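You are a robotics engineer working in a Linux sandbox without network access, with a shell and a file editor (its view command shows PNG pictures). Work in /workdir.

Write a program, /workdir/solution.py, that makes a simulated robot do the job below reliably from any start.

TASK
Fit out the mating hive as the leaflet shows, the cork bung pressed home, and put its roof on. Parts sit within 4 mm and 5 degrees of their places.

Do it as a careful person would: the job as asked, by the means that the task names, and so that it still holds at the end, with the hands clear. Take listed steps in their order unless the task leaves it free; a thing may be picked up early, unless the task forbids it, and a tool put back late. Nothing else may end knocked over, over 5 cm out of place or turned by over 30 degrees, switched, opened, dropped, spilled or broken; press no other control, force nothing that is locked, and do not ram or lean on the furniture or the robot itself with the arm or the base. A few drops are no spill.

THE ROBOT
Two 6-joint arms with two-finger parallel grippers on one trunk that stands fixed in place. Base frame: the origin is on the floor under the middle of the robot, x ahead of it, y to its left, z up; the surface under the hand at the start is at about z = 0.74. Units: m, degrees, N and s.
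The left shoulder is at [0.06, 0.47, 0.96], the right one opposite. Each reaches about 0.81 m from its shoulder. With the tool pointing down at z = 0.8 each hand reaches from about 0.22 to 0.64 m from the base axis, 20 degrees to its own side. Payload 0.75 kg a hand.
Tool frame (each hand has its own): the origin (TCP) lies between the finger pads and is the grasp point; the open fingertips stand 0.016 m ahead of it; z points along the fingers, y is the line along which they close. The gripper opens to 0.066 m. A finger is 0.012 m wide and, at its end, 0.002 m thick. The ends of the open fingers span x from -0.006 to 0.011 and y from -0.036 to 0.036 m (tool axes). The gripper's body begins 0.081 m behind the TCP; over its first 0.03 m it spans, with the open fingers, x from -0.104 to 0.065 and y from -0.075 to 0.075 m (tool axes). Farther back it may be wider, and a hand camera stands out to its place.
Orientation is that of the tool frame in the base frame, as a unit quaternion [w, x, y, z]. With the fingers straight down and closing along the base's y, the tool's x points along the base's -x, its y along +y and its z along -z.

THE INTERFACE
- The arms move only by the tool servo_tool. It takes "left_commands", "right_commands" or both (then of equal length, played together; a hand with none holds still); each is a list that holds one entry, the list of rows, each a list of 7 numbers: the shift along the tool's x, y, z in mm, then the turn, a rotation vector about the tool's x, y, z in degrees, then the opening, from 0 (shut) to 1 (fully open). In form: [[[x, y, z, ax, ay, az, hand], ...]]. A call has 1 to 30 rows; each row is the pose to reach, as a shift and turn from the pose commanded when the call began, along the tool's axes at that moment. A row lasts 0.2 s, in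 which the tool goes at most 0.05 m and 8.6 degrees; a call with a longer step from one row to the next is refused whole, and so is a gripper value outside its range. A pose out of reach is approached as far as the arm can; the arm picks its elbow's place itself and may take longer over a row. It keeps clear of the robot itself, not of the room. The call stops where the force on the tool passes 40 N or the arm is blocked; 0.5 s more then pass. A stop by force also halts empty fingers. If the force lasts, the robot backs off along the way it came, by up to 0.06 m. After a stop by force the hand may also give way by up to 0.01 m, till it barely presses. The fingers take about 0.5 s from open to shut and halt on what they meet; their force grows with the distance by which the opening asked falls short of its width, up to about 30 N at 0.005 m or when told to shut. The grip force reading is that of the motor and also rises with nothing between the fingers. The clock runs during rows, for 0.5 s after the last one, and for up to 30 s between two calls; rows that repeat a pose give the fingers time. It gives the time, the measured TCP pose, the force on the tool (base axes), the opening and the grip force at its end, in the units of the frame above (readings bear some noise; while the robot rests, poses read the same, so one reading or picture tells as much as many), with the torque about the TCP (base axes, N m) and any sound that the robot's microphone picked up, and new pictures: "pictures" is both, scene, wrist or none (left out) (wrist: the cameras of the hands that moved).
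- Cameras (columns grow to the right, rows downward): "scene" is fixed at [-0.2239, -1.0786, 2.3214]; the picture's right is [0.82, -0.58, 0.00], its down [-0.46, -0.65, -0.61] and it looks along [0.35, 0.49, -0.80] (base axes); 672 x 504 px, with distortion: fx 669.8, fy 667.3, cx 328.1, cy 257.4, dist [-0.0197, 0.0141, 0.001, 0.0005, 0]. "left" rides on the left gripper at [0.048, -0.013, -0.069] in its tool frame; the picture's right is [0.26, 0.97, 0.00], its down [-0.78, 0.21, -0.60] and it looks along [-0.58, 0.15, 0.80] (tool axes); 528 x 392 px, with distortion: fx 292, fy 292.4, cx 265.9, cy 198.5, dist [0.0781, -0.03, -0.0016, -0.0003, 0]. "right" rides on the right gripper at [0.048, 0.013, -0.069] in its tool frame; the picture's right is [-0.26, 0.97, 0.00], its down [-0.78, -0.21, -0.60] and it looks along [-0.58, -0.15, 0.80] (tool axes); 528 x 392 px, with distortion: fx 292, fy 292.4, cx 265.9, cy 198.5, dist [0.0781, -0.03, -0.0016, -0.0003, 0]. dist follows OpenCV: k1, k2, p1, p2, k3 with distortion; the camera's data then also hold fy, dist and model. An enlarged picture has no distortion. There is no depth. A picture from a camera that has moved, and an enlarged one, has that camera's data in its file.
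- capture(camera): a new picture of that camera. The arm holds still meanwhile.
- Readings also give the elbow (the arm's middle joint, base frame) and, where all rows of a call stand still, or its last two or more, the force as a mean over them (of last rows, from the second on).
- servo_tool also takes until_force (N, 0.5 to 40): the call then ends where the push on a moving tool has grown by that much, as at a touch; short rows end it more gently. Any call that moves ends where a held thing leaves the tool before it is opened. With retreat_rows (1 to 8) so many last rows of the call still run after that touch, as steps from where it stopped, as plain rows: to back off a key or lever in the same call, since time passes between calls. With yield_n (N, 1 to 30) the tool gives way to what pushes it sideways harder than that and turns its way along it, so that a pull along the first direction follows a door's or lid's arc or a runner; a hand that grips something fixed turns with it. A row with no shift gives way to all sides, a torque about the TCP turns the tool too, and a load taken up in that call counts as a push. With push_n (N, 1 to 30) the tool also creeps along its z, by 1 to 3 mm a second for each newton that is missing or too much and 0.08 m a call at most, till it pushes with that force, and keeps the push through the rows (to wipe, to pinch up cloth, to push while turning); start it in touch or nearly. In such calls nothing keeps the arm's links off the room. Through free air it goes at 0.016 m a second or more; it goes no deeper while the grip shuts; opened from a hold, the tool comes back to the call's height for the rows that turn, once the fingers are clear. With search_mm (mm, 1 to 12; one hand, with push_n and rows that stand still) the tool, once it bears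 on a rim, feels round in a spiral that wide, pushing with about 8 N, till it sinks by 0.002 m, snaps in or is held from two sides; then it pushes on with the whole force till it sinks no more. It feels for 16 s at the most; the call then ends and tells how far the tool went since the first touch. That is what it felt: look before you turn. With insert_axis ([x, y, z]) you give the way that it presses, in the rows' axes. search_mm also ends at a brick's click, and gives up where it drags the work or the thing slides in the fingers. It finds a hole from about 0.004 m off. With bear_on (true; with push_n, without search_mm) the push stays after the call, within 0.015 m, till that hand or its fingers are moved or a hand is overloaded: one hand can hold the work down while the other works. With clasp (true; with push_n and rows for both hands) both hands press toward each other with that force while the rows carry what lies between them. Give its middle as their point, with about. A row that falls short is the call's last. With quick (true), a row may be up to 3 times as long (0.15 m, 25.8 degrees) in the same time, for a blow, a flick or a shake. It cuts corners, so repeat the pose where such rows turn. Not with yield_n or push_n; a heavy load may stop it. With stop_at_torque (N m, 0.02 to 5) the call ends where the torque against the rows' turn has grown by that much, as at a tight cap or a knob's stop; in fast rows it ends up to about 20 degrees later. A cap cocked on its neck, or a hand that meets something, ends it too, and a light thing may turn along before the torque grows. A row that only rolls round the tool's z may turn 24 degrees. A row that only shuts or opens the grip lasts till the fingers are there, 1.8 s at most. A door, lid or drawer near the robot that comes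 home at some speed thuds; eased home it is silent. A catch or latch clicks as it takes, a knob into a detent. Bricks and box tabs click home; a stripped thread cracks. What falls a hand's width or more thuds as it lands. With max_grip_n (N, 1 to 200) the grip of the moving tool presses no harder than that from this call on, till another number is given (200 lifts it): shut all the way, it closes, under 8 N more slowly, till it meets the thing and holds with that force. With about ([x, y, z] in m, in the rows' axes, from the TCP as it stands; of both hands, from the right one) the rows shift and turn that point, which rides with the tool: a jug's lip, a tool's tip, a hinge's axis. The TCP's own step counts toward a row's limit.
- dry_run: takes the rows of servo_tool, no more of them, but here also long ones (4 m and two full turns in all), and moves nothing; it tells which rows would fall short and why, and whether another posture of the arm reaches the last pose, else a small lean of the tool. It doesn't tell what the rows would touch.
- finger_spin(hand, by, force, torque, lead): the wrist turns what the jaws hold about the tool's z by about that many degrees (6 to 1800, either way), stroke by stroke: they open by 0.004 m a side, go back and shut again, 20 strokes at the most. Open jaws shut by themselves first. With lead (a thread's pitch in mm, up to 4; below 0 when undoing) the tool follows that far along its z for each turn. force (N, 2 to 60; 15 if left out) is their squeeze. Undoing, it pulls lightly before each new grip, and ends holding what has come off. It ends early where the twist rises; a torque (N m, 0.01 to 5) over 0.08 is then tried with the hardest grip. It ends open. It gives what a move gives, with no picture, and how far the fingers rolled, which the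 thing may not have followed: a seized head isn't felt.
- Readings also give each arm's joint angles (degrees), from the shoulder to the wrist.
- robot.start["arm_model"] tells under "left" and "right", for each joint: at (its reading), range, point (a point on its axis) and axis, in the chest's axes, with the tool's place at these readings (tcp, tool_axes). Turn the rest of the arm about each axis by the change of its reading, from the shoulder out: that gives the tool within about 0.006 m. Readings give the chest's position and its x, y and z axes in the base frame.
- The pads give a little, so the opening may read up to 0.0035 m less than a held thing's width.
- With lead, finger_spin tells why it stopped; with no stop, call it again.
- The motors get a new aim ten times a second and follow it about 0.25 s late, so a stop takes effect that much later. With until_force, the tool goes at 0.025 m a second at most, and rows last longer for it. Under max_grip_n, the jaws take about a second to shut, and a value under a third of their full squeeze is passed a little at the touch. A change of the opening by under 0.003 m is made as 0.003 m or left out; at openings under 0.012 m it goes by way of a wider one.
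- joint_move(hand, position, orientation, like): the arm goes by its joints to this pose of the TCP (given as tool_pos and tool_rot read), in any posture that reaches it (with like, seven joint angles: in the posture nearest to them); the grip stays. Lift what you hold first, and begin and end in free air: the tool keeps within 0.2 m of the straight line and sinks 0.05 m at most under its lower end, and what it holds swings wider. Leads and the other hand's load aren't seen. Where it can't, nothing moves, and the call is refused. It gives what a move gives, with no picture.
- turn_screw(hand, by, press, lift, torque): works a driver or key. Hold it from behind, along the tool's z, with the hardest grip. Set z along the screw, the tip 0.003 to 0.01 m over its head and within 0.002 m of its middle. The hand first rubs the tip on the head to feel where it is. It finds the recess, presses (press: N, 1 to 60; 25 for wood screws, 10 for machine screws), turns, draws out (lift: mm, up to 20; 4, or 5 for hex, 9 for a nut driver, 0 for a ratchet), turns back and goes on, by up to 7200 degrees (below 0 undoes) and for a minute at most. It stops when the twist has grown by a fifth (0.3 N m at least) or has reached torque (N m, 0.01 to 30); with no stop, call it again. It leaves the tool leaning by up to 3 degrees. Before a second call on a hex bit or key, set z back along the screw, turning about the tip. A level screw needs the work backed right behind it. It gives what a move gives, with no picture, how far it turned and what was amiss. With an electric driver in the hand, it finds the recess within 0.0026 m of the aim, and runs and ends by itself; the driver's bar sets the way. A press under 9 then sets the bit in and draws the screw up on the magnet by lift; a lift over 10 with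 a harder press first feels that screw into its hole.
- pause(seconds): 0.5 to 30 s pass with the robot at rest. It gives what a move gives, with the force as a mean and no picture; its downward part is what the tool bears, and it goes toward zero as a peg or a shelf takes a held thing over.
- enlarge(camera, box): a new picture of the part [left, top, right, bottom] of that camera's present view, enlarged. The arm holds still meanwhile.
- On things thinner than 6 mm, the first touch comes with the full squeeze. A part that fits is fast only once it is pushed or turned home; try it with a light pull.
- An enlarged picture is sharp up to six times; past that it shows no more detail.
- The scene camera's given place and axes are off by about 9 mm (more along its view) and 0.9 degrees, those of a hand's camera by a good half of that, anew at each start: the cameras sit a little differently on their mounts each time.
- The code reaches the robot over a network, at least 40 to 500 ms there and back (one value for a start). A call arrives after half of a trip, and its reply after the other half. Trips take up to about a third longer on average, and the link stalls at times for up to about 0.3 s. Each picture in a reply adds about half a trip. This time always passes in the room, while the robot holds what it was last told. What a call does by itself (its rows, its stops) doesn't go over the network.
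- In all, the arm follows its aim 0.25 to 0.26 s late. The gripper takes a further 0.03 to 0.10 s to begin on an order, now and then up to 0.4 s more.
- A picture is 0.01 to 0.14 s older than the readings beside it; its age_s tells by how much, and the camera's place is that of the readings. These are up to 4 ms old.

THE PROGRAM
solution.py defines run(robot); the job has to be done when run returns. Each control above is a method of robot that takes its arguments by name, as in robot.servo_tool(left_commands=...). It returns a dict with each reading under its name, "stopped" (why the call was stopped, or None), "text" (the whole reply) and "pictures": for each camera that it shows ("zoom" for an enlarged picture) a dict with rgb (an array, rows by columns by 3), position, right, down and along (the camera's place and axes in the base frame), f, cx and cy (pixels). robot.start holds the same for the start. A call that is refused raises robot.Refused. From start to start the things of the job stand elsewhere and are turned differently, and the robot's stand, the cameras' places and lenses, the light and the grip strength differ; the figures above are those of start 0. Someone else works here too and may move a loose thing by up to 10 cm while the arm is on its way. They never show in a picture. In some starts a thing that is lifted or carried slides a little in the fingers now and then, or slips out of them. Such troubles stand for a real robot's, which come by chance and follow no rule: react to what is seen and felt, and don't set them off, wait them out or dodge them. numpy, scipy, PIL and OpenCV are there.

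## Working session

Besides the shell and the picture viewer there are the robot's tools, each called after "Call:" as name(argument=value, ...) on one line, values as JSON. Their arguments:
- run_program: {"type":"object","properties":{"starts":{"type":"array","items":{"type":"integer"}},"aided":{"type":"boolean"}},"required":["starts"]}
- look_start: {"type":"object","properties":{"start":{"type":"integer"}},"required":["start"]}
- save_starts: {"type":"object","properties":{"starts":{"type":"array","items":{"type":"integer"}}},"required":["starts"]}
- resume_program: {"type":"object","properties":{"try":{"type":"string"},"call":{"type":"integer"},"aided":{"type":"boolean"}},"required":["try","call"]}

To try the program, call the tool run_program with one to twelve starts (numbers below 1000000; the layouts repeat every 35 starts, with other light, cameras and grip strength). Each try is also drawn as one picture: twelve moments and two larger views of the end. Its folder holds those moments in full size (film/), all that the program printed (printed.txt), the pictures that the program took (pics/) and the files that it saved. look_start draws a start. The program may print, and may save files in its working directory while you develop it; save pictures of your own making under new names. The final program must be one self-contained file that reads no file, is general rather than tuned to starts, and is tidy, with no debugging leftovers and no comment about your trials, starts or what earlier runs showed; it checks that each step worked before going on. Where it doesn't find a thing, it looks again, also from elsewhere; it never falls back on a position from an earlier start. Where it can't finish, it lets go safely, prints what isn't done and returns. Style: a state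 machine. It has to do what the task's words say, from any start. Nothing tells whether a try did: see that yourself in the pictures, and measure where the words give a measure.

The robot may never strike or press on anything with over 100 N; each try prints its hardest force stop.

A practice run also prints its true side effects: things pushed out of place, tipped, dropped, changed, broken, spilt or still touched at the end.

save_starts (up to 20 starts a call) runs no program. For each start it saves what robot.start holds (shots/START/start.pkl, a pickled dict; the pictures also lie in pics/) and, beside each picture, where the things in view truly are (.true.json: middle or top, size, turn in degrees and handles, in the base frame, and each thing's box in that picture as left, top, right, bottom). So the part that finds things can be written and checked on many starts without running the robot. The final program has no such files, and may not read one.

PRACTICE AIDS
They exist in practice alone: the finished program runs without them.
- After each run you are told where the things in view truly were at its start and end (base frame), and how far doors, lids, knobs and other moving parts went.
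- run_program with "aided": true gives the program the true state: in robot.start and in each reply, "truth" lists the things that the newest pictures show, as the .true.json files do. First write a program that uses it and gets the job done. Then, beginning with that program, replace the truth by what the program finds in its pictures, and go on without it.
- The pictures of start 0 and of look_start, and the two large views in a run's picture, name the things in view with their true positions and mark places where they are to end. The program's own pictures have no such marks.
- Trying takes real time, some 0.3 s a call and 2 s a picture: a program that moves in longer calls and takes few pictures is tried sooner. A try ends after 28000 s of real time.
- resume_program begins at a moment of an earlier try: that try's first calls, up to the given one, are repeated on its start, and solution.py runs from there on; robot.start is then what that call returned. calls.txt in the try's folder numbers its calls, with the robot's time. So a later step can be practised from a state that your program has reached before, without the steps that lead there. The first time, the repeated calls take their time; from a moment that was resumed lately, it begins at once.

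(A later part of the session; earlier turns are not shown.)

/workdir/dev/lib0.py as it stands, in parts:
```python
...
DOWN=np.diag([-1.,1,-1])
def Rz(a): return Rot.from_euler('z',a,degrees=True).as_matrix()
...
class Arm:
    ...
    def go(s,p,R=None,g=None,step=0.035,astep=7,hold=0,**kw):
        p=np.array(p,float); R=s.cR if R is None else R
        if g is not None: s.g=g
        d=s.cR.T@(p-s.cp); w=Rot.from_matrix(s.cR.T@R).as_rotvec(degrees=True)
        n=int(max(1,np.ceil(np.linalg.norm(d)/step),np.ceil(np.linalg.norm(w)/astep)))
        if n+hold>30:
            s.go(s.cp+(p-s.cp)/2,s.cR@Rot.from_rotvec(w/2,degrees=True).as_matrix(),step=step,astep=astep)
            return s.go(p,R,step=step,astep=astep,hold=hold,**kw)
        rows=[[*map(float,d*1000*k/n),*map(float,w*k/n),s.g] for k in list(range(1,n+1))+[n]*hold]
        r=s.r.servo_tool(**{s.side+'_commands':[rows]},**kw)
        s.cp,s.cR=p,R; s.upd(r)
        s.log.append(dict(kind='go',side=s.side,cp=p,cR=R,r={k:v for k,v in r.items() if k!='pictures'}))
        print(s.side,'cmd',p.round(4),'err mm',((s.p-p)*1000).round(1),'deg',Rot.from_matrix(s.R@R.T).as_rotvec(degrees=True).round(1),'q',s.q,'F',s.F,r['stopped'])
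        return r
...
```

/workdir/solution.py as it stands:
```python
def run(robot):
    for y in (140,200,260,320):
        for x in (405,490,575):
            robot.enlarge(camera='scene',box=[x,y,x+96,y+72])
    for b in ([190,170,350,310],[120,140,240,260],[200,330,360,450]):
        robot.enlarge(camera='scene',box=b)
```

View /workdir/pics/leaf.png

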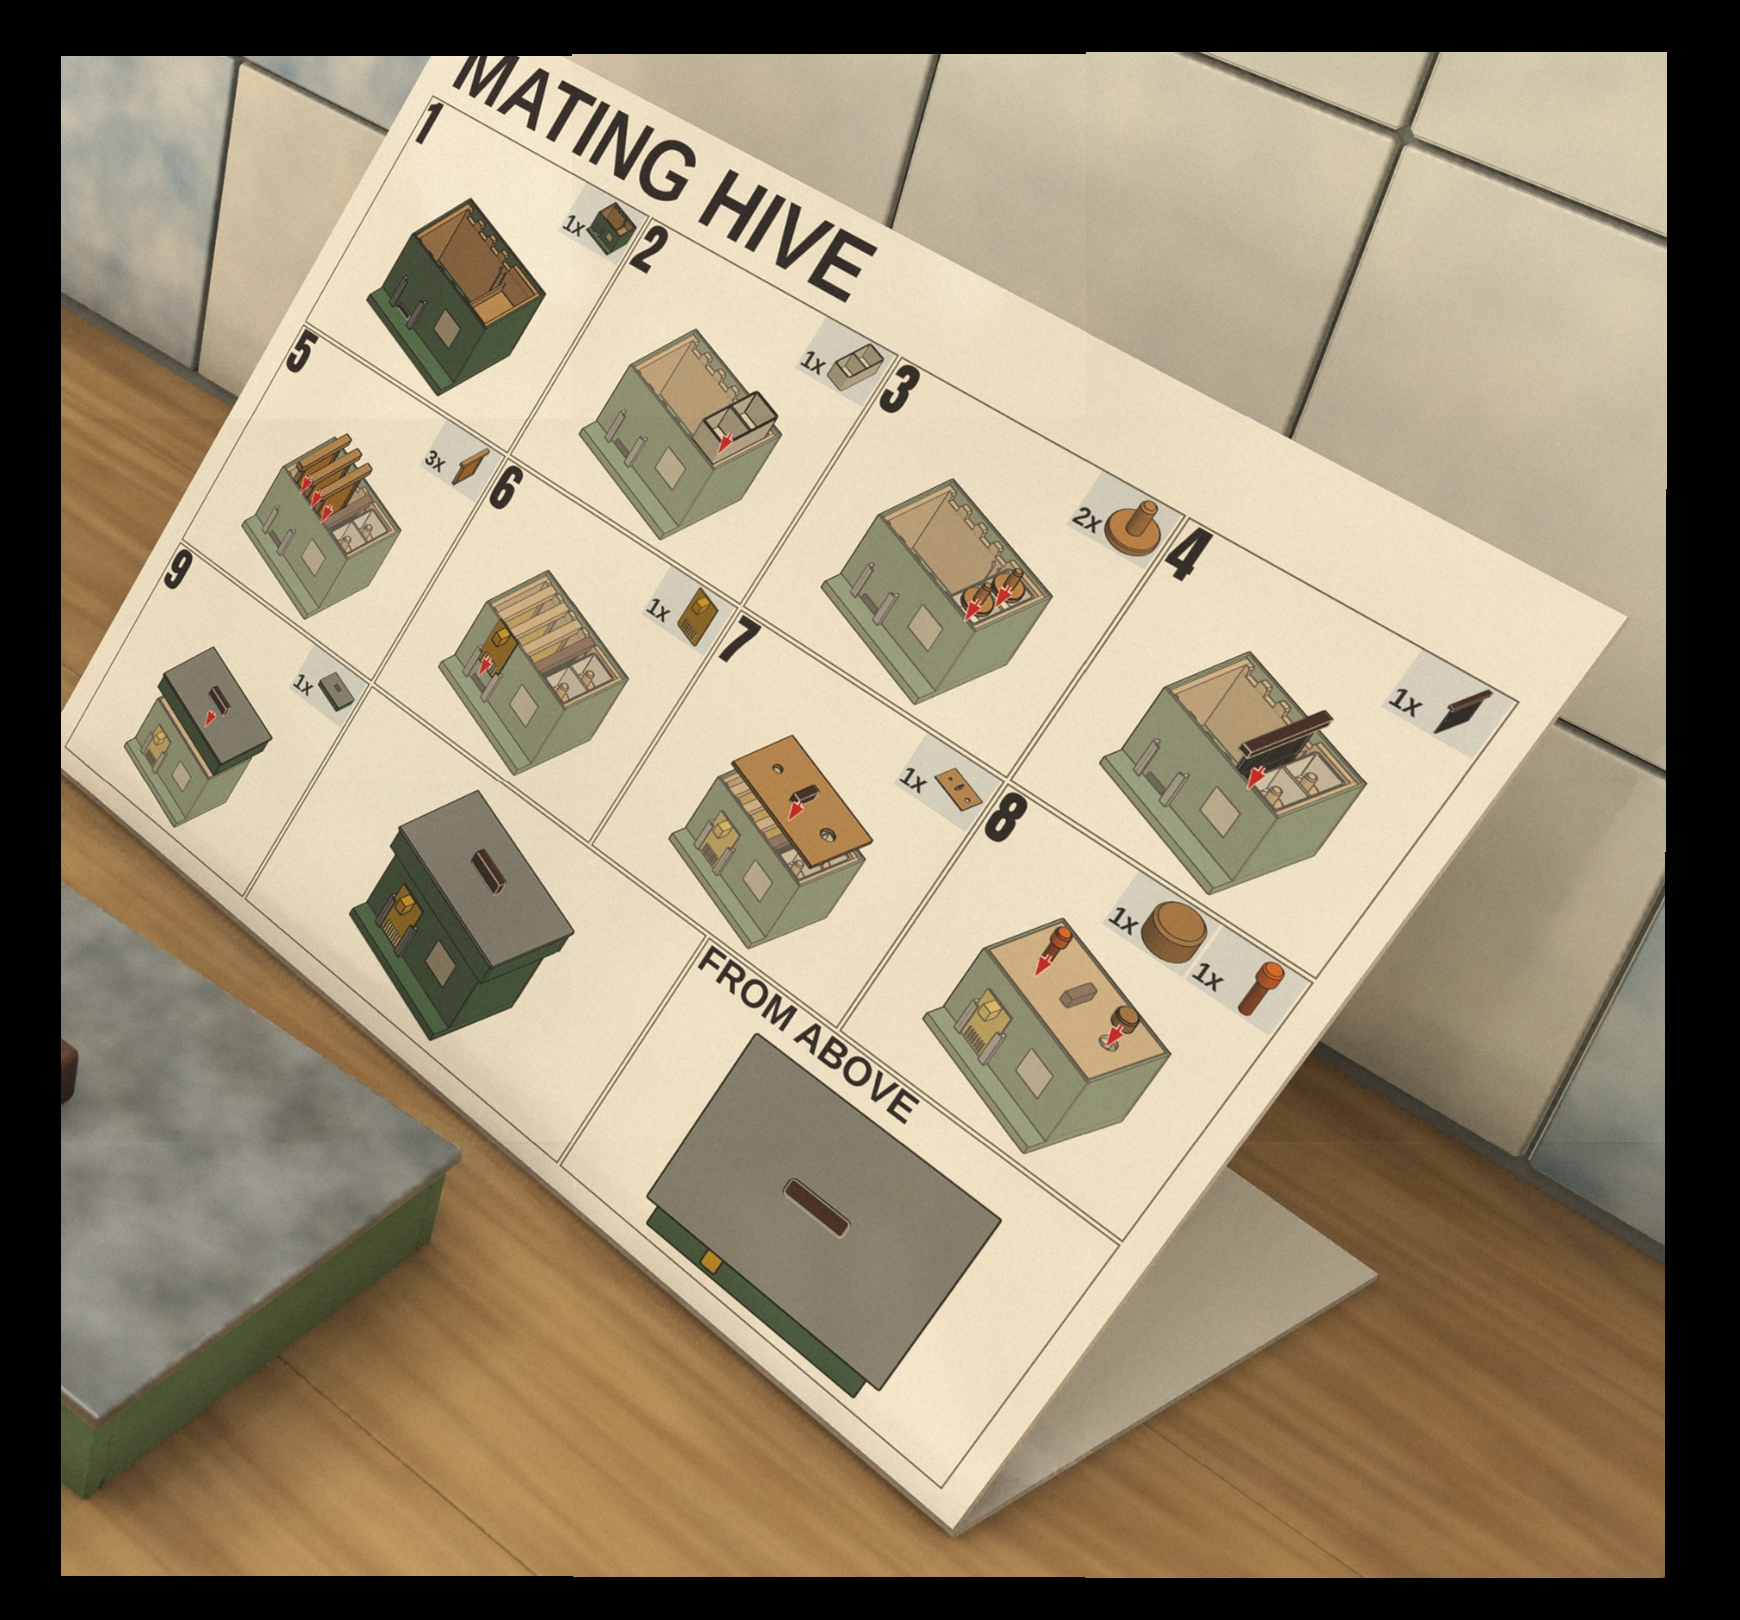

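```bash
cd /workdir; cat > mont.py <<'EOF'
import sys, cv2, numpy as np
def mont(ims,out,cols=3,labels=None,scale=1.0):
    ims=[cv2.imread(i) if isinstance(i,str) else i for i in ims]
    if scale!=1: ims=[cv2.resize(i,None,fx=scale,fy=scale,interpolation=cv2.INTER_AREA if scale<1 else cv2.INTER_CUBIC) for i in ims]
    w=max(i.shape[1] for i in ims); h=max(i.shape[0] for i in ims); cols=min(cols,len(ims)); rows=(len(ims)+cols-1)//cols
    W=np.zeros((rows*h,cols*w,3),np.uint8)
    for k,i in enumerate(ims):
        y,x=k//cols*h,k%cols*w
        W[y:y+i.shape[0],x:x+i.shape[1]]=i
        cv2.putText(W,str(labels[k] if labels else k),(x+4,y+16),0,0.55,(0,255,255),2)
    cv2.imwrite(out,W)
if __name__=='__main__':
    import os
    mont(sys.argv[4:],sys.argv[1],int(sys.argv[2]),[os.path.basename(f)[:-4] for f in sys.argv[4:]],float(sys.argv[3]))
EOF
python3 mont.py pics/a.png 3 1 runs/004_start1/pics/01[345]_zoom.png
```

```text
(no output)
```

View /workdir/pics/a.png

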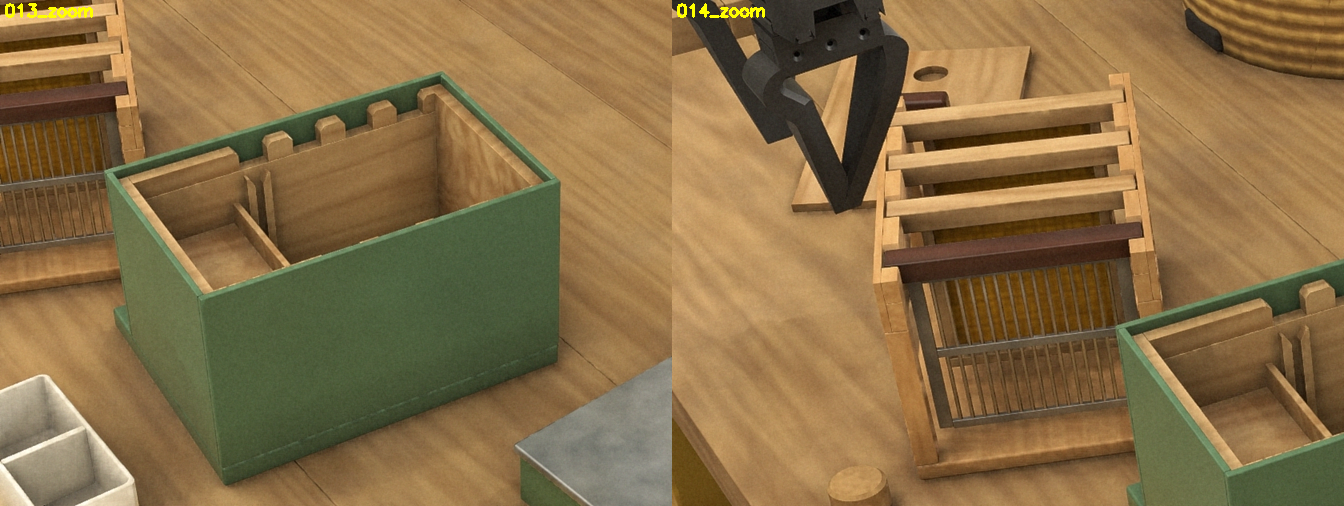

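```bash
cd /workdir; ls runs/004_start1/pics | tail -4; cat > dev/e3.py <<'EOF'
def proj(c,P):
    d=np.array(P)-c['position']; z=d@c['along']
    return np.stack([c['cx']+c['f']*(d@c['right'])/z,c['cy']+c['f']*(d@c['down'])/z],-1),z
def run(robot):
    log=[]; L=Arm(robot,'left',log); R=Arm(robot,'right',log)
    th={(t['name'],tuple(t['centre'])):t for t in robot.start['truth']}
    c=robot.start['pictures']['scene']
    L.go([0.1,0.75,1.15],Rz(70)@DOWN); R.go([0.05,-0.75,1.15] if c['position'][1]>0 else [-0.0,-0.2,1.2],Rz(-80 if c['position'][1]>0 else 90)@DOWN)
    r=robot.capture(camera='scene'); log.append(dict(kind='pic',side='scene',pic=r['pictures']['scene'],tag='all',truth=r['truth']))
    for t in r['truth']:
        if t['name'] in('comb frame','queen excluder','leaflet'): continue
        l,tp,rr,b=t['box']; w=max((rr-l)*1.15,(b-tp)*1.15*4/3,80); u,v=(l+rr)/2,(tp+b)/2
        u=np.clip(u,w/2,672-w/2); v=np.clip(v,w*3/8,504-w*3/8)
        z=robot.enlarge(camera='scene',box=[int(u-w/2),int(v-w*3/8),int(u+w/2),int(v+w*3/8)])
        log.append(dict(kind='pic',side='scene',pic=z['pictures']['zoom'],tag=t['name'],truth=r['truth'],thing=t))
    pickle.dump(log,open('log.pkl','wb'))
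EOF
cat dev/lib0.py dev/e3.py > solution.py
```

```text
014_zoom.json
014_zoom.png
016_zoom.json
016_zoom.png
```

Call:
run_program(starts=[2,4,8,9,11,15], aided=true)

```text
start 2: the program crashed; ended at 10 s after 3 calls; force stops 0; side effects: none; picture: runs/005_start2/film.png
truly, at the start (base frame, m): hive box middle [0.513, -0.158, 0.805], turned -88.0 degrees; comb frame middle [0.417, 0.151, 0.814], turned -85.0 degrees; comb frame middle [0.422, 0.101, 0.814], turned -85.0 degrees; comb frame middle [0.426, 0.051, 0.814], turned -85.0 degrees; queen excluder middle [0.431, 0.002, 0.809], turned -85.0 degrees; syrup feeder middle [0.34, -0.335, 0.762], turned 152.0 degrees; feeder float middle [0.441, -0.364, 0.758], turned -83.0 degrees; feeder float middle [0.429, -0.445, 0.758], turned 58.0 degrees; entrance slide middle [0.643, -0.324, 0.744], turned 31.0 degrees; crown board middle [0.44, 0.308, 0.752], turned -159.0 degrees; queen cage middle [0.384, -0.236, 0.773], turned -39.0 degrees; hive roof middle [0.615, -0.547, 0.771], turned 81.0 degrees; cork bung middle [0.36, -0.108, 0.751], turned -40.0 degrees; frame stand middle [0.424, 0.076, 0.802], turned -85.0 degrees
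truly, at the end (base frame, m): hive box middle [0.513, -0.158, 0.805], turned -88.0 degrees; comb frame middle [0.417, 0.151, 0.814], turned -85.0 degrees; comb frame middle [0.422, 0.101, 0.814], turned -85.0 degrees; comb frame middle [0.426, 0.051, 0.814], turned -85.0 degrees; queen excluder middle [0.431, 0.002, 0.809], turned -85.0 degrees; syrup feeder middle [0.34, -0.335, 0.762], turned 152.0 degrees; feeder float middle [0.441, -0.364, 0.758], turned -83.0 degrees; feeder float middle [0.429, -0.445, 0.758], turned 58.0 degrees; entrance slide middle [0.643, -0.324, 0.744], turned 31.0 degrees; crown board middle [0.44, 0.308, 0.752], turned -159.0 degrees; queen cage middle [0.384, -0.236, 0.773], turned -39.0 degrees; hive roof middle [0.615, -0.547, 0.771], turned 81.0 degrees; cork bung middle [0.36, -0.108, 0.751], turned -40.0 degrees
left cmd [0.1  0.75 1.15] err mm [ 1.1 -3.8 -9.9] deg [-1.7 -0.8 -0.2] q [-82.3, -12.3, 0.0, 88.0, 1.0, 105.9, -12.2] F [-0.7 -8.6 -8.8] None
right cmd [ 0.05 -0.75  1.15] err mm [ 0.5  1.9 -8.5] deg [ 1.6 -0.8  0.5] q [-92.5, -12.4, 0.0, 87.9, 0.7, 106.2, -12.8] F [ 0.7  8.2 -9.4] None
Traceback (most recent call last):
  File "solution.py", line 55, in run
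    l,tp,rr,b=t['box']; w=max((rr-l)*1.15,(b-tp)*1.15*4/3,80); u,v=(l+rr)/2,(tp+b)/2
              ~^^^^^^^
KeyError: 'box'

start 4: the program crashed; ended at 9 s after 3 calls; force stops 0; side effects: none; picture: runs/005_start4/film.png
truly, at the start (base frame, m): hive box middle [0.417, -0.096, 0.805], turned 0.0 degrees; comb frame middle [0.426, 0.235, 0.814], turned -74.0 degrees; comb frame middle [0.44, 0.187, 0.814], turned -74.0 degrees; comb frame middle [0.454, 0.139, 0.814], turned -74.0 degrees; queen excluder middle [0.469, 0.091, 0.809], turned -74.0 degrees; syrup feeder middle [0.585, -0.039, 0.762], turned -179.0 degrees; feeder float middle [0.393, -0.243, 0.758], turned 89.0 degrees; feeder float middle [0.471, -0.281, 0.758], turned 8.0 degrees; entrance slide middle [0.324, -0.349, 0.744], turned -118.0 degrees; crown board middle [0.493, 0.463, 0.752], turned 95.0 degrees; queen cage middle [0.331, -0.231, 0.773], turned -42.0 degrees; hive roof middle [0.627, -0.406, 0.771], turned 81.0 degrees; cork bung middle [0.68, -0.169, 0.751], turned 99.0 degrees; frame stand middle [0.447, 0.163, 0.802], turned -74.0 degrees; slotted block middle [0.405, -0.455, 0.757], turned -90.0 degrees
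truly, at the end (base frame, m): hive box middle [0.417, -0.096, 0.805], turned 0.0 degrees; comb frame middle [0.426, 0.235, 0.814], turned -74.0 degrees; comb frame middle [0.44, 0.187, 0.814], turned -74.0 degrees; comb frame middle [0.454, 0.139, 0.814], turned -74.0 degrees; queen excluder middle [0.469, 0.091, 0.809], turned -74.0 degrees; syrup feeder middle [0.585, -0.039, 0.762], turned -179.0 degrees; feeder float middle [0.393, -0.243, 0.758], turned 89.0 degrees; feeder float middle [0.471, -0.281, 0.758], turned 8.0 degrees; entrance slide middle [0.324, -0.349, 0.744], turned -118.0 degrees; crown board middle [0.493, 0.463, 0.752], turned 95.0 degrees; queen cage middle [0.331, -0.231, 0.773], turned -42.0 degrees; hive roof middle [0.627, -0.406, 0.771], turned 81.0 degrees; cork bung middle [0.68, -0.169, 0.751], turned 99.0 degrees
left cmd [0.1  0.75 1.15] err mm [-0.9 -1.9 -6.4] deg [-1.6 -0.5 -0. ] q [-82.5, -12.0, 0.0, 87.0, 0.8, 106.5, -12.5] F [ 0.  -8.  -5.7] None
right cmd [-0.  -0.2  1.2] err mm [-1.7 -1.5 -4.2] deg [-0.1 -0.9 -0.6] q [103.5, -10.1, 0.0, 74.5, -0.9, 115.9, 13.7] F [ 1.1 -5.  -9.9] None
Traceback (most recent call last):
  File "solution.py", line 55, in run
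    l,tp,rr,b=t['box']; w=max((rr-l)*1.15,(b-tp)*1.15*4/3,80); u,v=(l+rr)/2,(tp+b)/2
              ~^^^^^^^
KeyError: 'box'

start 8: the program crashed; ended at 10 s after 3 calls; force stops 0; side effects: none; picture: runs/005_start8/film.png
truly, at the start (base frame, m): hive box middle [0.478, -0.057, 0.805], turned -91.0 degrees; comb frame middle [0.49, 0.266, 0.814], turned -90.0 degrees; comb frame middle [0.49, 0.216, 0.814], turned -90.0 degrees; comb frame middle [0.49, 0.166, 0.814], turned -90.0 degrees; queen excluder middle [0.49, 0.116, 0.809], turned -90.0 degrees; syrup feeder middle [0.32, -0.25, 0.762], turned -112.0 degrees; feeder float middle [0.312, -0.37, 0.758], turned 134.0 degrees; feeder float middle [0.442, -0.401, 0.758], turned 24.0 degrees; entrance slide middle [0.319, -0.575, 0.753], turned -129.0 degrees; crown board middle [0.383, 0.382, 0.752], turned 3.0 degrees; queen cage middle [0.456, -0.512, 0.773], turned -120.0 degrees; hive roof middle [0.583, -0.352, 0.771], turned 85.0 degrees; cork bung middle [0.347, -0.04, 0.751], turned 79.0 degrees; frame stand middle [0.49, 0.191, 0.802], turned -90.0 degrees; slotted block middle [0.33, -0.465, 0.757], turned -92.0 degrees
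truly, at the end (base frame, m): hive box middle [0.478, -0.057, 0.805], turned -91.0 degrees; comb frame middle [0.49, 0.266, 0.814], turned -90.0 degrees; comb frame middle [0.49, 0.216, 0.814], turned -90.0 degrees; comb frame middle [0.49, 0.166, 0.814], turned -90.0 degrees; queen excluder middle [0.49, 0.116, 0.809], turned -90.0 degrees; syrup feeder middle [0.32, -0.25, 0.762], turned -112.0 degrees; feeder float middle [0.312, -0.37, 0.758], turned 134.0 degrees; feeder float middle [0.442, -0.401, 0.758], turned 24.0 degrees; entrance slide middle [0.319, -0.575, 0.753], turned -129.0 degrees; crown board middle [0.383, 0.382, 0.752], turned 3.0 degrees; queen cage middle [0.456, -0.512, 0.773], turned -120.0 degrees; hive roof middle [0.583, -0.352, 0.771], turned 85.0 degrees; cork bung middle [0.347, -0.04, 0.751], turned 79.0 degrees
left cmd [0.1  0.75 1.15] err mm [-0.5 -0.9 -9.8] deg [-1.6 -0.7 -0.2] q [-82.6, -11.9, 0.0, 87.7, 1.0, 105.8, -12.6] F [ 0.1 -9.4 -9.7] None
right cmd [ 0.05 -0.75  1.15] err mm [-1.4  1.4 -7.8] deg [ 1.4 -0.9  0.6] q [-92.8, -12.5, 0.0, 87.8, 0.7, 106.1, -13.1] F [ 1.   9.9 -9.4] None
Traceback (most recent call last):
  File "solution.py", line 55, in run
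    l,tp,rr,b=t['box']; w=max((rr-l)*1.15,(b-tp)*1.15*4/3,80); u,v=(l+rr)/2,(tp+b)/2
              ~^^^^^^^
KeyError: 'box'

start 9: the program crashed; ended at 10 s after 3 calls; force stops 0; side effects: none; picture: runs/005_start9/film.png
truly, at the start (base frame, m): hive box middle [0.591, -0.192, 0.805], turned 179.0 degrees; comb frame middle [0.421, 0.159, 0.814], turned -59.0 degrees; comb frame middle [0.447, 0.116, 0.814], turned -59.0 degrees; comb frame middle [0.473, 0.073, 0.814], turned -59.0 degrees; queen excluder middle [0.499, 0.03, 0.809], turned -59.0 degrees; syrup feeder middle [0.379, -0.411, 0.762], turned -89.0 degrees; feeder float middle [0.414, -0.178, 0.758], turned -145.0 degrees; feeder float middle [0.434, -0.276, 0.758], turned 69.0 degrees; entrance slide middle [0.319, -0.54, 0.744], turned 177.0 degrees; crown board middle [0.513, 0.371, 0.752], turned -16.0 degrees; queen cage middle [0.407, -0.66, 0.773], turned -89.0 degrees; hive roof middle [0.62, -0.49, 0.771], turned -147.0 degrees; cork bung middle [0.543, -0.317, 0.751], turned 37.0 degrees; frame stand middle [0.46, 0.094, 0.802], turned -59.0 degrees; slotted block middle [0.405, -0.555, 0.757], turned -90.0 degrees
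truly, at the end (base frame, m): hive box middle [0.591, -0.192, 0.805], turned 179.0 degrees; comb frame middle [0.421, 0.159, 0.814], turned -59.0 degrees; comb frame middle [0.447, 0.116, 0.814], turned -59.0 degrees; comb frame middle [0.473, 0.073, 0.814], turned -59.0 degrees; queen excluder middle [0.499, 0.03, 0.809], turned -59.0 degrees; syrup feeder middle [0.379, -0.411, 0.762], turned -89.0 degrees; feeder float middle [0.414, -0.178, 0.758], turned -145.0 degrees; feeder float middle [0.434, -0.276, 0.758], turned 69.0 degrees; entrance slide middle [0.319, -0.54, 0.744], turned 177.0 degrees; crown board middle [0.513, 0.371, 0.752], turned -16.0 degrees; queen cage middle [0.407, -0.66, 0.773], turned -89.0 degrees; hive roof middle [0.62, -0.49, 0.771], turned -147.0 degrees; cork bung middle [0.543, -0.317, 0.751], turned 37.0 degrees
left cmd [0.1  0.75 1.15] err mm [-1.2  1.1 -9.7] deg [-1.8 -0.4 -0.5] q [-82.6, -11.5, 0.0, 87.2, 0.6, 106.0, -13.0] F [-0.1 -7.5 -8.4] None
right cmd [-0.  -0.2  1.2] err mm [-1.8 -3.  -0.3] deg [ 0.2 -1.1 -0.2] q [103.8, -10.1, 0.0, 73.6, -1.2, 116.6, 13.5] F [  2.6  -7.4 -10.3] None
Traceback (most recent call last):
  File "solution.py", line 55, in run
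    l,tp,rr,b=t['box']; w=max((rr-l)*1.15,(b-tp)*1.15*4/3,80); u,v=(l+rr)/2,(tp+b)/2
              ~^^^^^^^
KeyError: 'box'

start 11: the program crashed; ended at 9 s after 3 calls; force stops 0; side effects: none; picture: runs/005_start11/film.png
truly, at the start (base frame, m): hive box middle [0.638, -0.115, 0.805], turned 11.0 degrees; comb frame middle [0.472, 0.228, 0.814], turned -96.0 degrees; comb frame middle [0.467, 0.179, 0.814], turned -96.0 degrees; comb frame middle [0.461, 0.129, 0.814], turned -96.0 degrees; queen excluder middle [0.456, 0.079, 0.809], turned -96.0 degrees; syrup feeder middle [0.389, -0.156, 0.762], turned 4.0 degrees; feeder float middle [0.381, -0.373, 0.758], turned 85.0 degrees; feeder float middle [0.449, -0.283, 0.758], turned -76.0 degrees; entrance slide middle [0.332, -0.293, 0.744], turned -74.0 degrees; crown board middle [0.543, 0.383, 0.752], turned 26.0 degrees; queen cage middle [0.452, -0.108, 0.773], turned -119.0 degrees; hive roof middle [0.633, -0.399, 0.771], turned 70.0 degrees; cork bung middle [0.419, -0.042, 0.751], turned 143.0 degrees; frame stand middle [0.464, 0.154, 0.802], turned -96.0 degrees; slotted block middle [0.405, -0.455, 0.757], turned -90.0 degrees
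truly, at the end (base frame, m): hive box middle [0.638, -0.115, 0.805], turned 11.0 degrees; comb frame middle [0.472, 0.228, 0.814], turned -96.0 degrees; comb frame middle [0.467, 0.179, 0.814], turned -96.0 degrees; comb frame middle [0.461, 0.129, 0.814], turned -96.0 degrees; queen excluder middle [0.456, 0.079, 0.809], turned -96.0 degrees; syrup feeder middle [0.389, -0.156, 0.762], turned 4.0 degrees; feeder float middle [0.381, -0.373, 0.758], turned 85.0 degrees; feeder float middle [0.449, -0.283, 0.758], turned -76.0 degrees; entrance slide middle [0.332, -0.293, 0.744], turned -74.0 degrees; crown board middle [0.543, 0.383, 0.752], turned 26.0 degrees; queen cage middle [0.452, -0.108, 0.773], turned -119.0 degrees; hive roof middle [0.633, -0.399, 0.771], turned 70.0 degrees; cork bung middle [0.419, -0.042, 0.751], turned 143.0 degrees
left cmd [0.1  0.75 1.15] err mm [-0.9  0.  -7.7] deg [-1.5 -0.6 -0.6] q [-82.6, -11.7, 0.0, 86.9, 0.8, 106.2, -13.0] F [ 0.7 -8.3 -8.2] None
right cmd [-0.  -0.2  1.2] err mm [ 0.6 -3.1 -2.1] deg [ 0.2 -0.7 -0.7] q [103.1, -10.5, 0.0, 74.5, -0.8, 116.1, 13.4] F [  1.9  -8.3 -11.3] None
Traceback (most recent call last):
  File "solution.py", line 55, in run
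    l,tp,rr,b=t['box']; w=max((rr-l)*1.15,(b-tp)*1.15*4/3,80); u,v=(l+rr)/2,(tp+b)/2
              ~^^^^^^^
KeyError: 'box'

start 15: the program crashed; ended at 9 s after 3 calls; force stops 0; side effects: none; picture: runs/005_start15/film.png
truly, at the start (base frame, m): hive box middle [0.546, -0.085, 0.805], turned 81.0 degrees; comb frame middle [0.553, 0.279, 0.814], turned -83.0 degrees; comb frame middle [0.559, 0.23, 0.814], turned -83.0 degrees; comb frame middle [0.565, 0.18, 0.814], turned -83.0 degrees; queen excluder middle [0.571, 0.13, 0.809], turned -83.0 degrees; syrup feeder middle [0.405, -0.26, 0.762], turned -90.0 degrees; feeder float middle [0.332, -0.341, 0.758], turned 33.0 degrees; feeder float middle [0.412, -0.365, 0.758], turned -155.0 degrees; entrance slide middle [0.319, -0.416, 0.744], turned -3.0 degrees; crown board middle [0.472, 0.438, 0.752], turned 9.0 degrees; queen cage middle [0.324, -0.194, 0.773], turned -40.0 degrees; hive roof middle [0.561, -0.349, 0.771], turned -91.0 degrees; cork bung middle [0.383, -0.134, 0.751], turned 153.0 degrees; frame stand middle [0.562, 0.205, 0.802], turned -83.0 degrees
truly, at the end (base frame, m): hive box middle [0.546, -0.085, 0.805], turned 81.0 degrees; comb frame middle [0.553, 0.279, 0.814], turned -83.0 degrees; comb frame middle [0.559, 0.23, 0.814], turned -83.0 degrees; comb frame middle [0.565, 0.18, 0.814], turned -83.0 degrees; queen excluder middle [0.571, 0.13, 0.809], turned -83.0 degrees; syrup feeder middle [0.405, -0.26, 0.762], turned -90.0 degrees; feeder float middle [0.332, -0.341, 0.758], turned 33.0 degrees; feeder float middle [0.412, -0.365, 0.758], turned -155.0 degrees; entrance slide middle [0.319, -0.416, 0.744], turned -3.0 degrees; crown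 board middle [0.472, 0.438, 0.752], turned 9.0 degrees; queen cage middle [0.324, -0.194, 0.773], turned -40.0 degrees; hive roof middle [0.561, -0.349, 0.771], turned -91.0 degrees; cork bung middle [0.383, -0.134, 0.751], turned 153.0 degrees
left cmd [0.1  0.75 1.15] err mm [  1.   -0.1 -10.2] deg [-1.6 -0.7 -0.2] q [-82.3, -11.7, 0.0, 87.5, 0.9, 105.8, -12.3] F [-0.7 -7.1 -7.9] None
right cmd [-0.  -0.2  1.2] err mm [-2.1  1.4 -4.2] deg [-0.6 -0.9 -0.6] q [103.4, -9.2, 0.0, 73.5, -0.8, 116.4, 13.6] F [ 0.6 -2.4 -6.1] None
Traceback (most recent call last):
  File "solution.py", line 55, in run
    l,tp,rr,b=t['box']; w=max((rr-l)*1.15,(b-tp)*1.15*4/3,80); u,v=(l+rr)/2,(tp+b)/2
              ~^^^^^^^
KeyError: 'box'
```

```bash
cd /workdir; python3 - <<'EOF'
import pickle,glob
from mont import mont
ims=[];lb=[]
for d in sorted(glob.glob('runs/*/log.pkl'))[1:]:
    for e in pickle.load(open(d,'rb')):
        if e['kind']=='pic' and e['tag']=='hive box': ims.append(e['pic']['rgb'][...,::-1]); lb.append(d)
mont(ims,'pics/a.png',3,lb)
EOF
```

```text
Traceback (most recent call last):
  File "<stdin>", line 7, in <module>
  File "/workdir/mont.py", line 5, in mont
    w=max(i.shape[1] for i in ims); h=max(i.shape[0] for i in ims); cols=min(cols,len(ims)); rows=(len(ims)+cols-1)//cols
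ValueError: max() iterable argument is empty
```

View /workdir/pics/a.png

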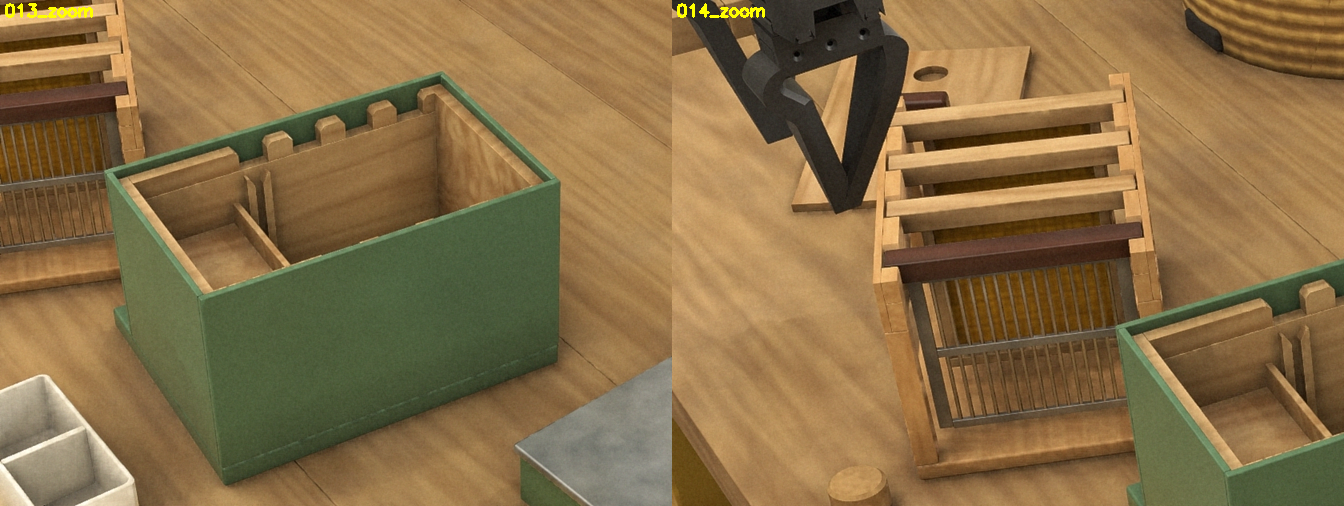

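```bash
cd /workdir; sed -i "s/^        print(s.side,'cmd'/        if 0: print(s.side,'cmd'/" dev/lib0.py
python3 - <<'EOF'
s=open('dev/e3.py').read()
s=s.replace("l,tp,rr,b=t['box'];","sz=np.array(t['size'])/2 if not t['tilt'] else np.ones(3)*.035; uv=proj(c,np.array(t['centre'])+(np.array([[a,b,e] for a in(-1,1) for b in(-1,1) for e in(-1,1)])*sz)@Rz(t['yaw']).T)[0]; l,tp=uv.min(0); rr,b=uv.max(0);")
s=s.replace("*1.15","*1.05")
open('dev/e3.py','w').write(s)
EOF
cat dev/lib0.py dev/e3.py > solution.py; rm -rf runs/005*
```

```text
(no output)
```

Call:
run_program(starts=[4], aided=true)

```text
start 4: the program ran to its end; ended at 13 s after 12 calls; force stops 0; side effects: none; picture: runs/006_start4/film.png
truly, at the start (base frame, m): hive box middle [0.417, -0.096, 0.805], turned 0.0 degrees; comb frame middle [0.426, 0.235, 0.814], turned -74.0 degrees; comb frame middle [0.44, 0.187, 0.814], turned -74.0 degrees; comb frame middle [0.454, 0.139, 0.814], turned -74.0 degrees; queen excluder middle [0.469, 0.091, 0.809], turned -74.0 degrees; syrup feeder middle [0.585, -0.039, 0.762], turned -179.0 degrees; feeder float middle [0.393, -0.243, 0.758], turned 89.0 degrees; feeder float middle [0.471, -0.281, 0.758], turned 8.0 degrees; entrance slide middle [0.324, -0.349, 0.744], turned -118.0 degrees; crown board middle [0.493, 0.463, 0.752], turned 95.0 degrees; queen cage middle [0.331, -0.231, 0.773], turned -42.0 degrees; hive roof middle [0.627, -0.406, 0.771], turned 81.0 degrees; cork bung middle [0.68, -0.169, 0.751], turned 99.0 degrees; frame stand middle [0.447, 0.163, 0.802], turned -74.0 degrees; slotted block middle [0.405, -0.455, 0.757], turned -90.0 degrees
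truly, at the end (base frame, m): hive box middle [0.417, -0.096, 0.805], turned 0.0 degrees; comb frame middle [0.426, 0.235, 0.814], turned -74.0 degrees; comb frame middle [0.44, 0.187, 0.814], turned -74.0 degrees; comb frame middle [0.454, 0.139, 0.814], turned -74.0 degrees; queen excluder middle [0.469, 0.091, 0.809], turned -74.0 degrees; syrup feeder middle [0.585, -0.039, 0.762], turned -179.0 degrees; feeder float middle [0.393, -0.243, 0.758], turned 89.0 degrees; feeder float middle [0.471, -0.281, 0.758], turned 8.0 degrees; entrance slide middle [0.324, -0.349, 0.744], turned -118.0 degrees; crown board middle [0.493, 0.463, 0.752], turned 95.0 degrees; queen cage middle [0.331, -0.231, 0.773], turned -42.0 degrees; hive roof middle [0.627, -0.406, 0.771], turned 81.0 degrees; cork bung middle [0.68, -0.169, 0.751], turned 99.0 degrees
```

Call:
run_program(starts=[8,11,15], aided=true)

```text
start 8: the program ran to its end; ended at 14 s after 12 calls; force stops 0; side effects: none; picture: runs/007_start8/film.png
truly, at the start (base frame, m): hive box middle [0.478, -0.057, 0.805], turned -91.0 degrees; comb frame middle [0.49, 0.266, 0.814], turned -90.0 degrees; comb frame middle [0.49, 0.216, 0.814], turned -90.0 degrees; comb frame middle [0.49, 0.166, 0.814], turned -90.0 degrees; queen excluder middle [0.49, 0.116, 0.809], turned -90.0 degrees; syrup feeder middle [0.32, -0.25, 0.762], turned -112.0 degrees; feeder float middle [0.312, -0.37, 0.758], turned 134.0 degrees; feeder float middle [0.442, -0.401, 0.758], turned 24.0 degrees; entrance slide middle [0.319, -0.575, 0.753], turned -129.0 degrees; crown board middle [0.383, 0.382, 0.752], turned 3.0 degrees; queen cage middle [0.456, -0.512, 0.773], turned -120.0 degrees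; hive roof middle [0.583, -0.352, 0.771], turned 85.0 degrees; cork bung middle [0.347, -0.04, 0.751], turned 79.0 degrees; frame stand middle [0.49, 0.191, 0.802], turned -90.0 degrees; slotted block middle [0.33, -0.465, 0.757], turned -92.0 degrees
truly, at the end (base frame, m): hive box middle [0.478, -0.057, 0.805], turned -91.0 degrees; comb frame middle [0.49, 0.266, 0.814], turned -90.0 degrees; comb frame middle [0.49, 0.216, 0.814], turned -90.0 degrees; comb frame middle [0.49, 0.166, 0.814], turned -90.0 degrees; queen excluder middle [0.49, 0.116, 0.809], turned -90.0 degrees; syrup feeder middle [0.32, -0.25, 0.762], turned -112.0 degrees; feeder float middle [0.312, -0.37, 0.758], turned 134.0 degrees; feeder float middle [0.442, -0.401, 0.758], turned 24.0 degrees; entrance slide middle [0.319, -0.575, 0.753], turned -129.0 degrees; crown board middle [0.383, 0.382, 0.752], turned 3.0 degrees; queen cage middle [0.456, -0.512, 0.773], turned -120.0 degrees; hive roof middle [0.583, -0.352, 0.771], turned 85.0 degrees; cork bung middle [0.347, -0.04, 0.751], turned 79.0 degrees

start 11: the program ran to its end; ended at 14 s after 12 calls; force stops 0; side effects: none; picture: runs/007_start11/film.png
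truly, at the start (base frame, m): hive box middle [0.638, -0.115, 0.805], turned 11.0 degrees; comb frame middle [0.472, 0.228, 0.814], turned -96.0 degrees; comb frame middle [0.467, 0.179, 0.814], turned -96.0 degrees; comb frame middle [0.461, 0.129, 0.814], turned -96.0 degrees; queen excluder middle [0.456, 0.079, 0.809], turned -96.0 degrees; syrup feeder middle [0.389, -0.156, 0.762], turned 4.0 degrees; feeder float middle [0.381, -0.373, 0.758], turned 85.0 degrees; feeder float middle [0.449, -0.283, 0.758], turned -76.0 degrees; entrance slide middle [0.332, -0.293, 0.744], turned -74.0 degrees; crown board middle [0.543, 0.383, 0.752], turned 26.0 degrees; queen cage middle [0.452, -0.108, 0.773], turned -119.0 degrees; hive roof middle [0.633, -0.399, 0.771], turned 70.0 degrees; cork bung middle [0.419, -0.042, 0.751], turned 143.0 degrees; frame stand middle [0.464, 0.154, 0.802], turned -96.0 degrees; slotted block middle [0.405, -0.455, 0.757], turned -90.0 degrees
truly, at the end (base frame, m): hive box middle [0.638, -0.115, 0.805], turned 11.0 degrees; comb frame middle [0.472, 0.228, 0.814], turned -96.0 degrees; comb frame middle [0.467, 0.179, 0.814], turned -96.0 degrees; comb frame middle [0.461, 0.129, 0.814], turned -96.0 degrees; queen excluder middle [0.456, 0.079, 0.809], turned -96.0 degrees; syrup feeder middle [0.389, -0.156, 0.762], turned 4.0 degrees; feeder float middle [0.381, -0.373, 0.758], turned 85.0 degrees; feeder float middle [0.449, -0.283, 0.758], turned -76.0 degrees; entrance slide middle [0.332, -0.293, 0.744], turned -74.0 degrees; crown board middle [0.543, 0.383, 0.752], turned 26.0 degrees; queen cage middle [0.452, -0.108, 0.773], turned -119.0 degrees; hive roof middle [0.633, -0.399, 0.771], turned 70.0 degrees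; cork bung middle [0.419, -0.042, 0.751], turned 143.0 degrees

start 15: the program ran to its end; ended at 15 s after 12 calls; force stops 0; side effects: none; picture: runs/007_start15/film.png
truly, at the start (base frame, m): hive box middle [0.546, -0.085, 0.805], turned 81.0 degrees; comb frame middle [0.553, 0.279, 0.814], turned -83.0 degrees; comb frame middle [0.559, 0.23, 0.814], turned -83.0 degrees; comb frame middle [0.565, 0.18, 0.814], turned -83.0 degrees; queen excluder middle [0.571, 0.13, 0.809], turned -83.0 degrees; syrup feeder middle [0.405, -0.26, 0.762], turned -90.0 degrees; feeder float middle [0.332, -0.341, 0.758], turned 33.0 degrees; feeder float middle [0.412, -0.365, 0.758], turned -155.0 degrees; entrance slide middle [0.319, -0.416, 0.744], turned -3.0 degrees; crown board middle [0.472, 0.438, 0.752], turned 9.0 degrees; queen cage middle [0.324, -0.194, 0.773], turned -40.0 degrees; hive roof middle [0.561, -0.349, 0.771], turned -91.0 degrees; cork bung middle [0.383, -0.134, 0.751], turned 153.0 degrees; frame stand middle [0.562, 0.205, 0.802], turned -83.0 degrees
truly, at the end (base frame, m): hive box middle [0.546, -0.085, 0.805], turned 81.0 degrees; comb frame middle [0.553, 0.279, 0.814], turned -83.0 degrees; comb frame middle [0.559, 0.23, 0.814], turned -83.0 degrees; comb frame middle [0.565, 0.18, 0.814], turned -83.0 degrees; queen excluder middle [0.571, 0.13, 0.809], turned -83.0 degrees; syrup feeder middle [0.405, -0.26, 0.762], turned -90.0 degrees; feeder float middle [0.332, -0.341, 0.758], turned 33.0 degrees; feeder float middle [0.412, -0.365, 0.758], turned -155.0 degrees; entrance slide middle [0.319, -0.416, 0.744], turned -3.0 degrees; crown board middle [0.472, 0.438, 0.752], turned 9.0 degrees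; queen cage middle [0.324, -0.194, 0.773], turned -40.0 degrees; hive roof middle [0.561, -0.349, 0.771], turned -91.0 degrees; cork bung middle [0.383, -0.134, 0.751], turned 153.0 degrees
```

```bash
cd /workdir; cat > showtag.py <<'EOF'
import pickle,glob,sys
from mont import mont
ims=[];lb=[]
for d in sorted(glob.glob(sys.argv[1])):
    for i,e in enumerate(pickle.load(open(d,'rb'))):
        if e['kind']=='pic' and (e['tag'] in sys.argv[4:] or len(sys.argv)==4): ims.append(e['pic']['rgb'][...,::-1]); lb.append(d.split('/')[1]+' %d'%i)
mont(ims,'pics/a.png',int(sys.argv[2]),lb,float(sys.argv[3]))
EOF
python3 showtag.py 'runs/00[67]*/log.pkl' 2 1 'hive box'
```

```text
(no output)
```

View /workdir/pics/a.png

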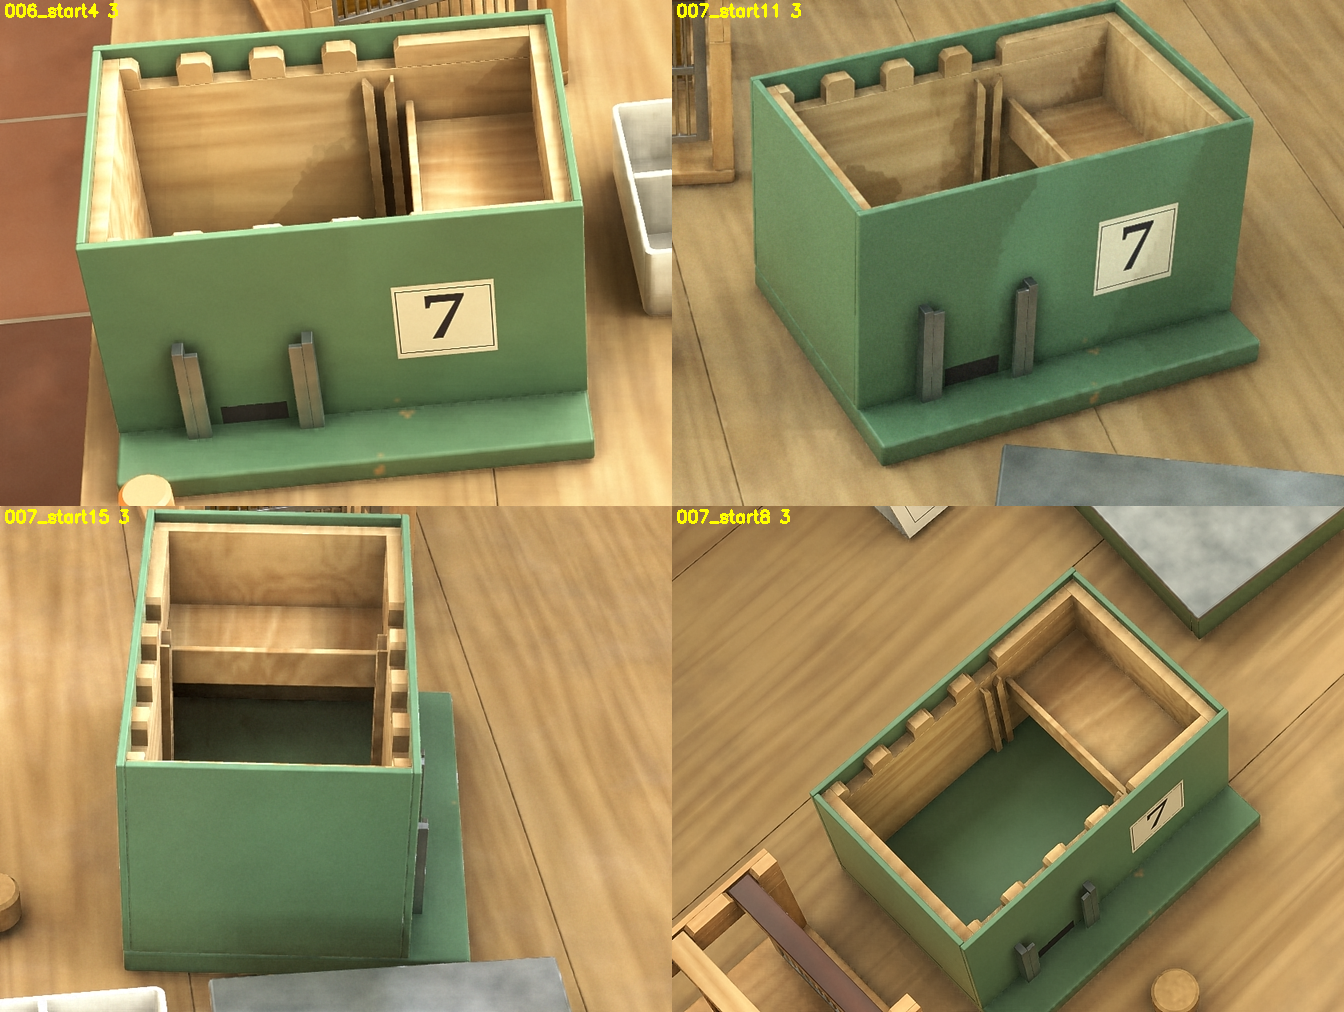

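```bash
cd /workdir; python3 showtag.py 'runs/00[67]*/log.pkl' 4 0.6 'entrance slide' 'queen cage' 'cork bung' 'syrup feeder' 'slotted block' 'crown board'
```

```text
(no output)
```

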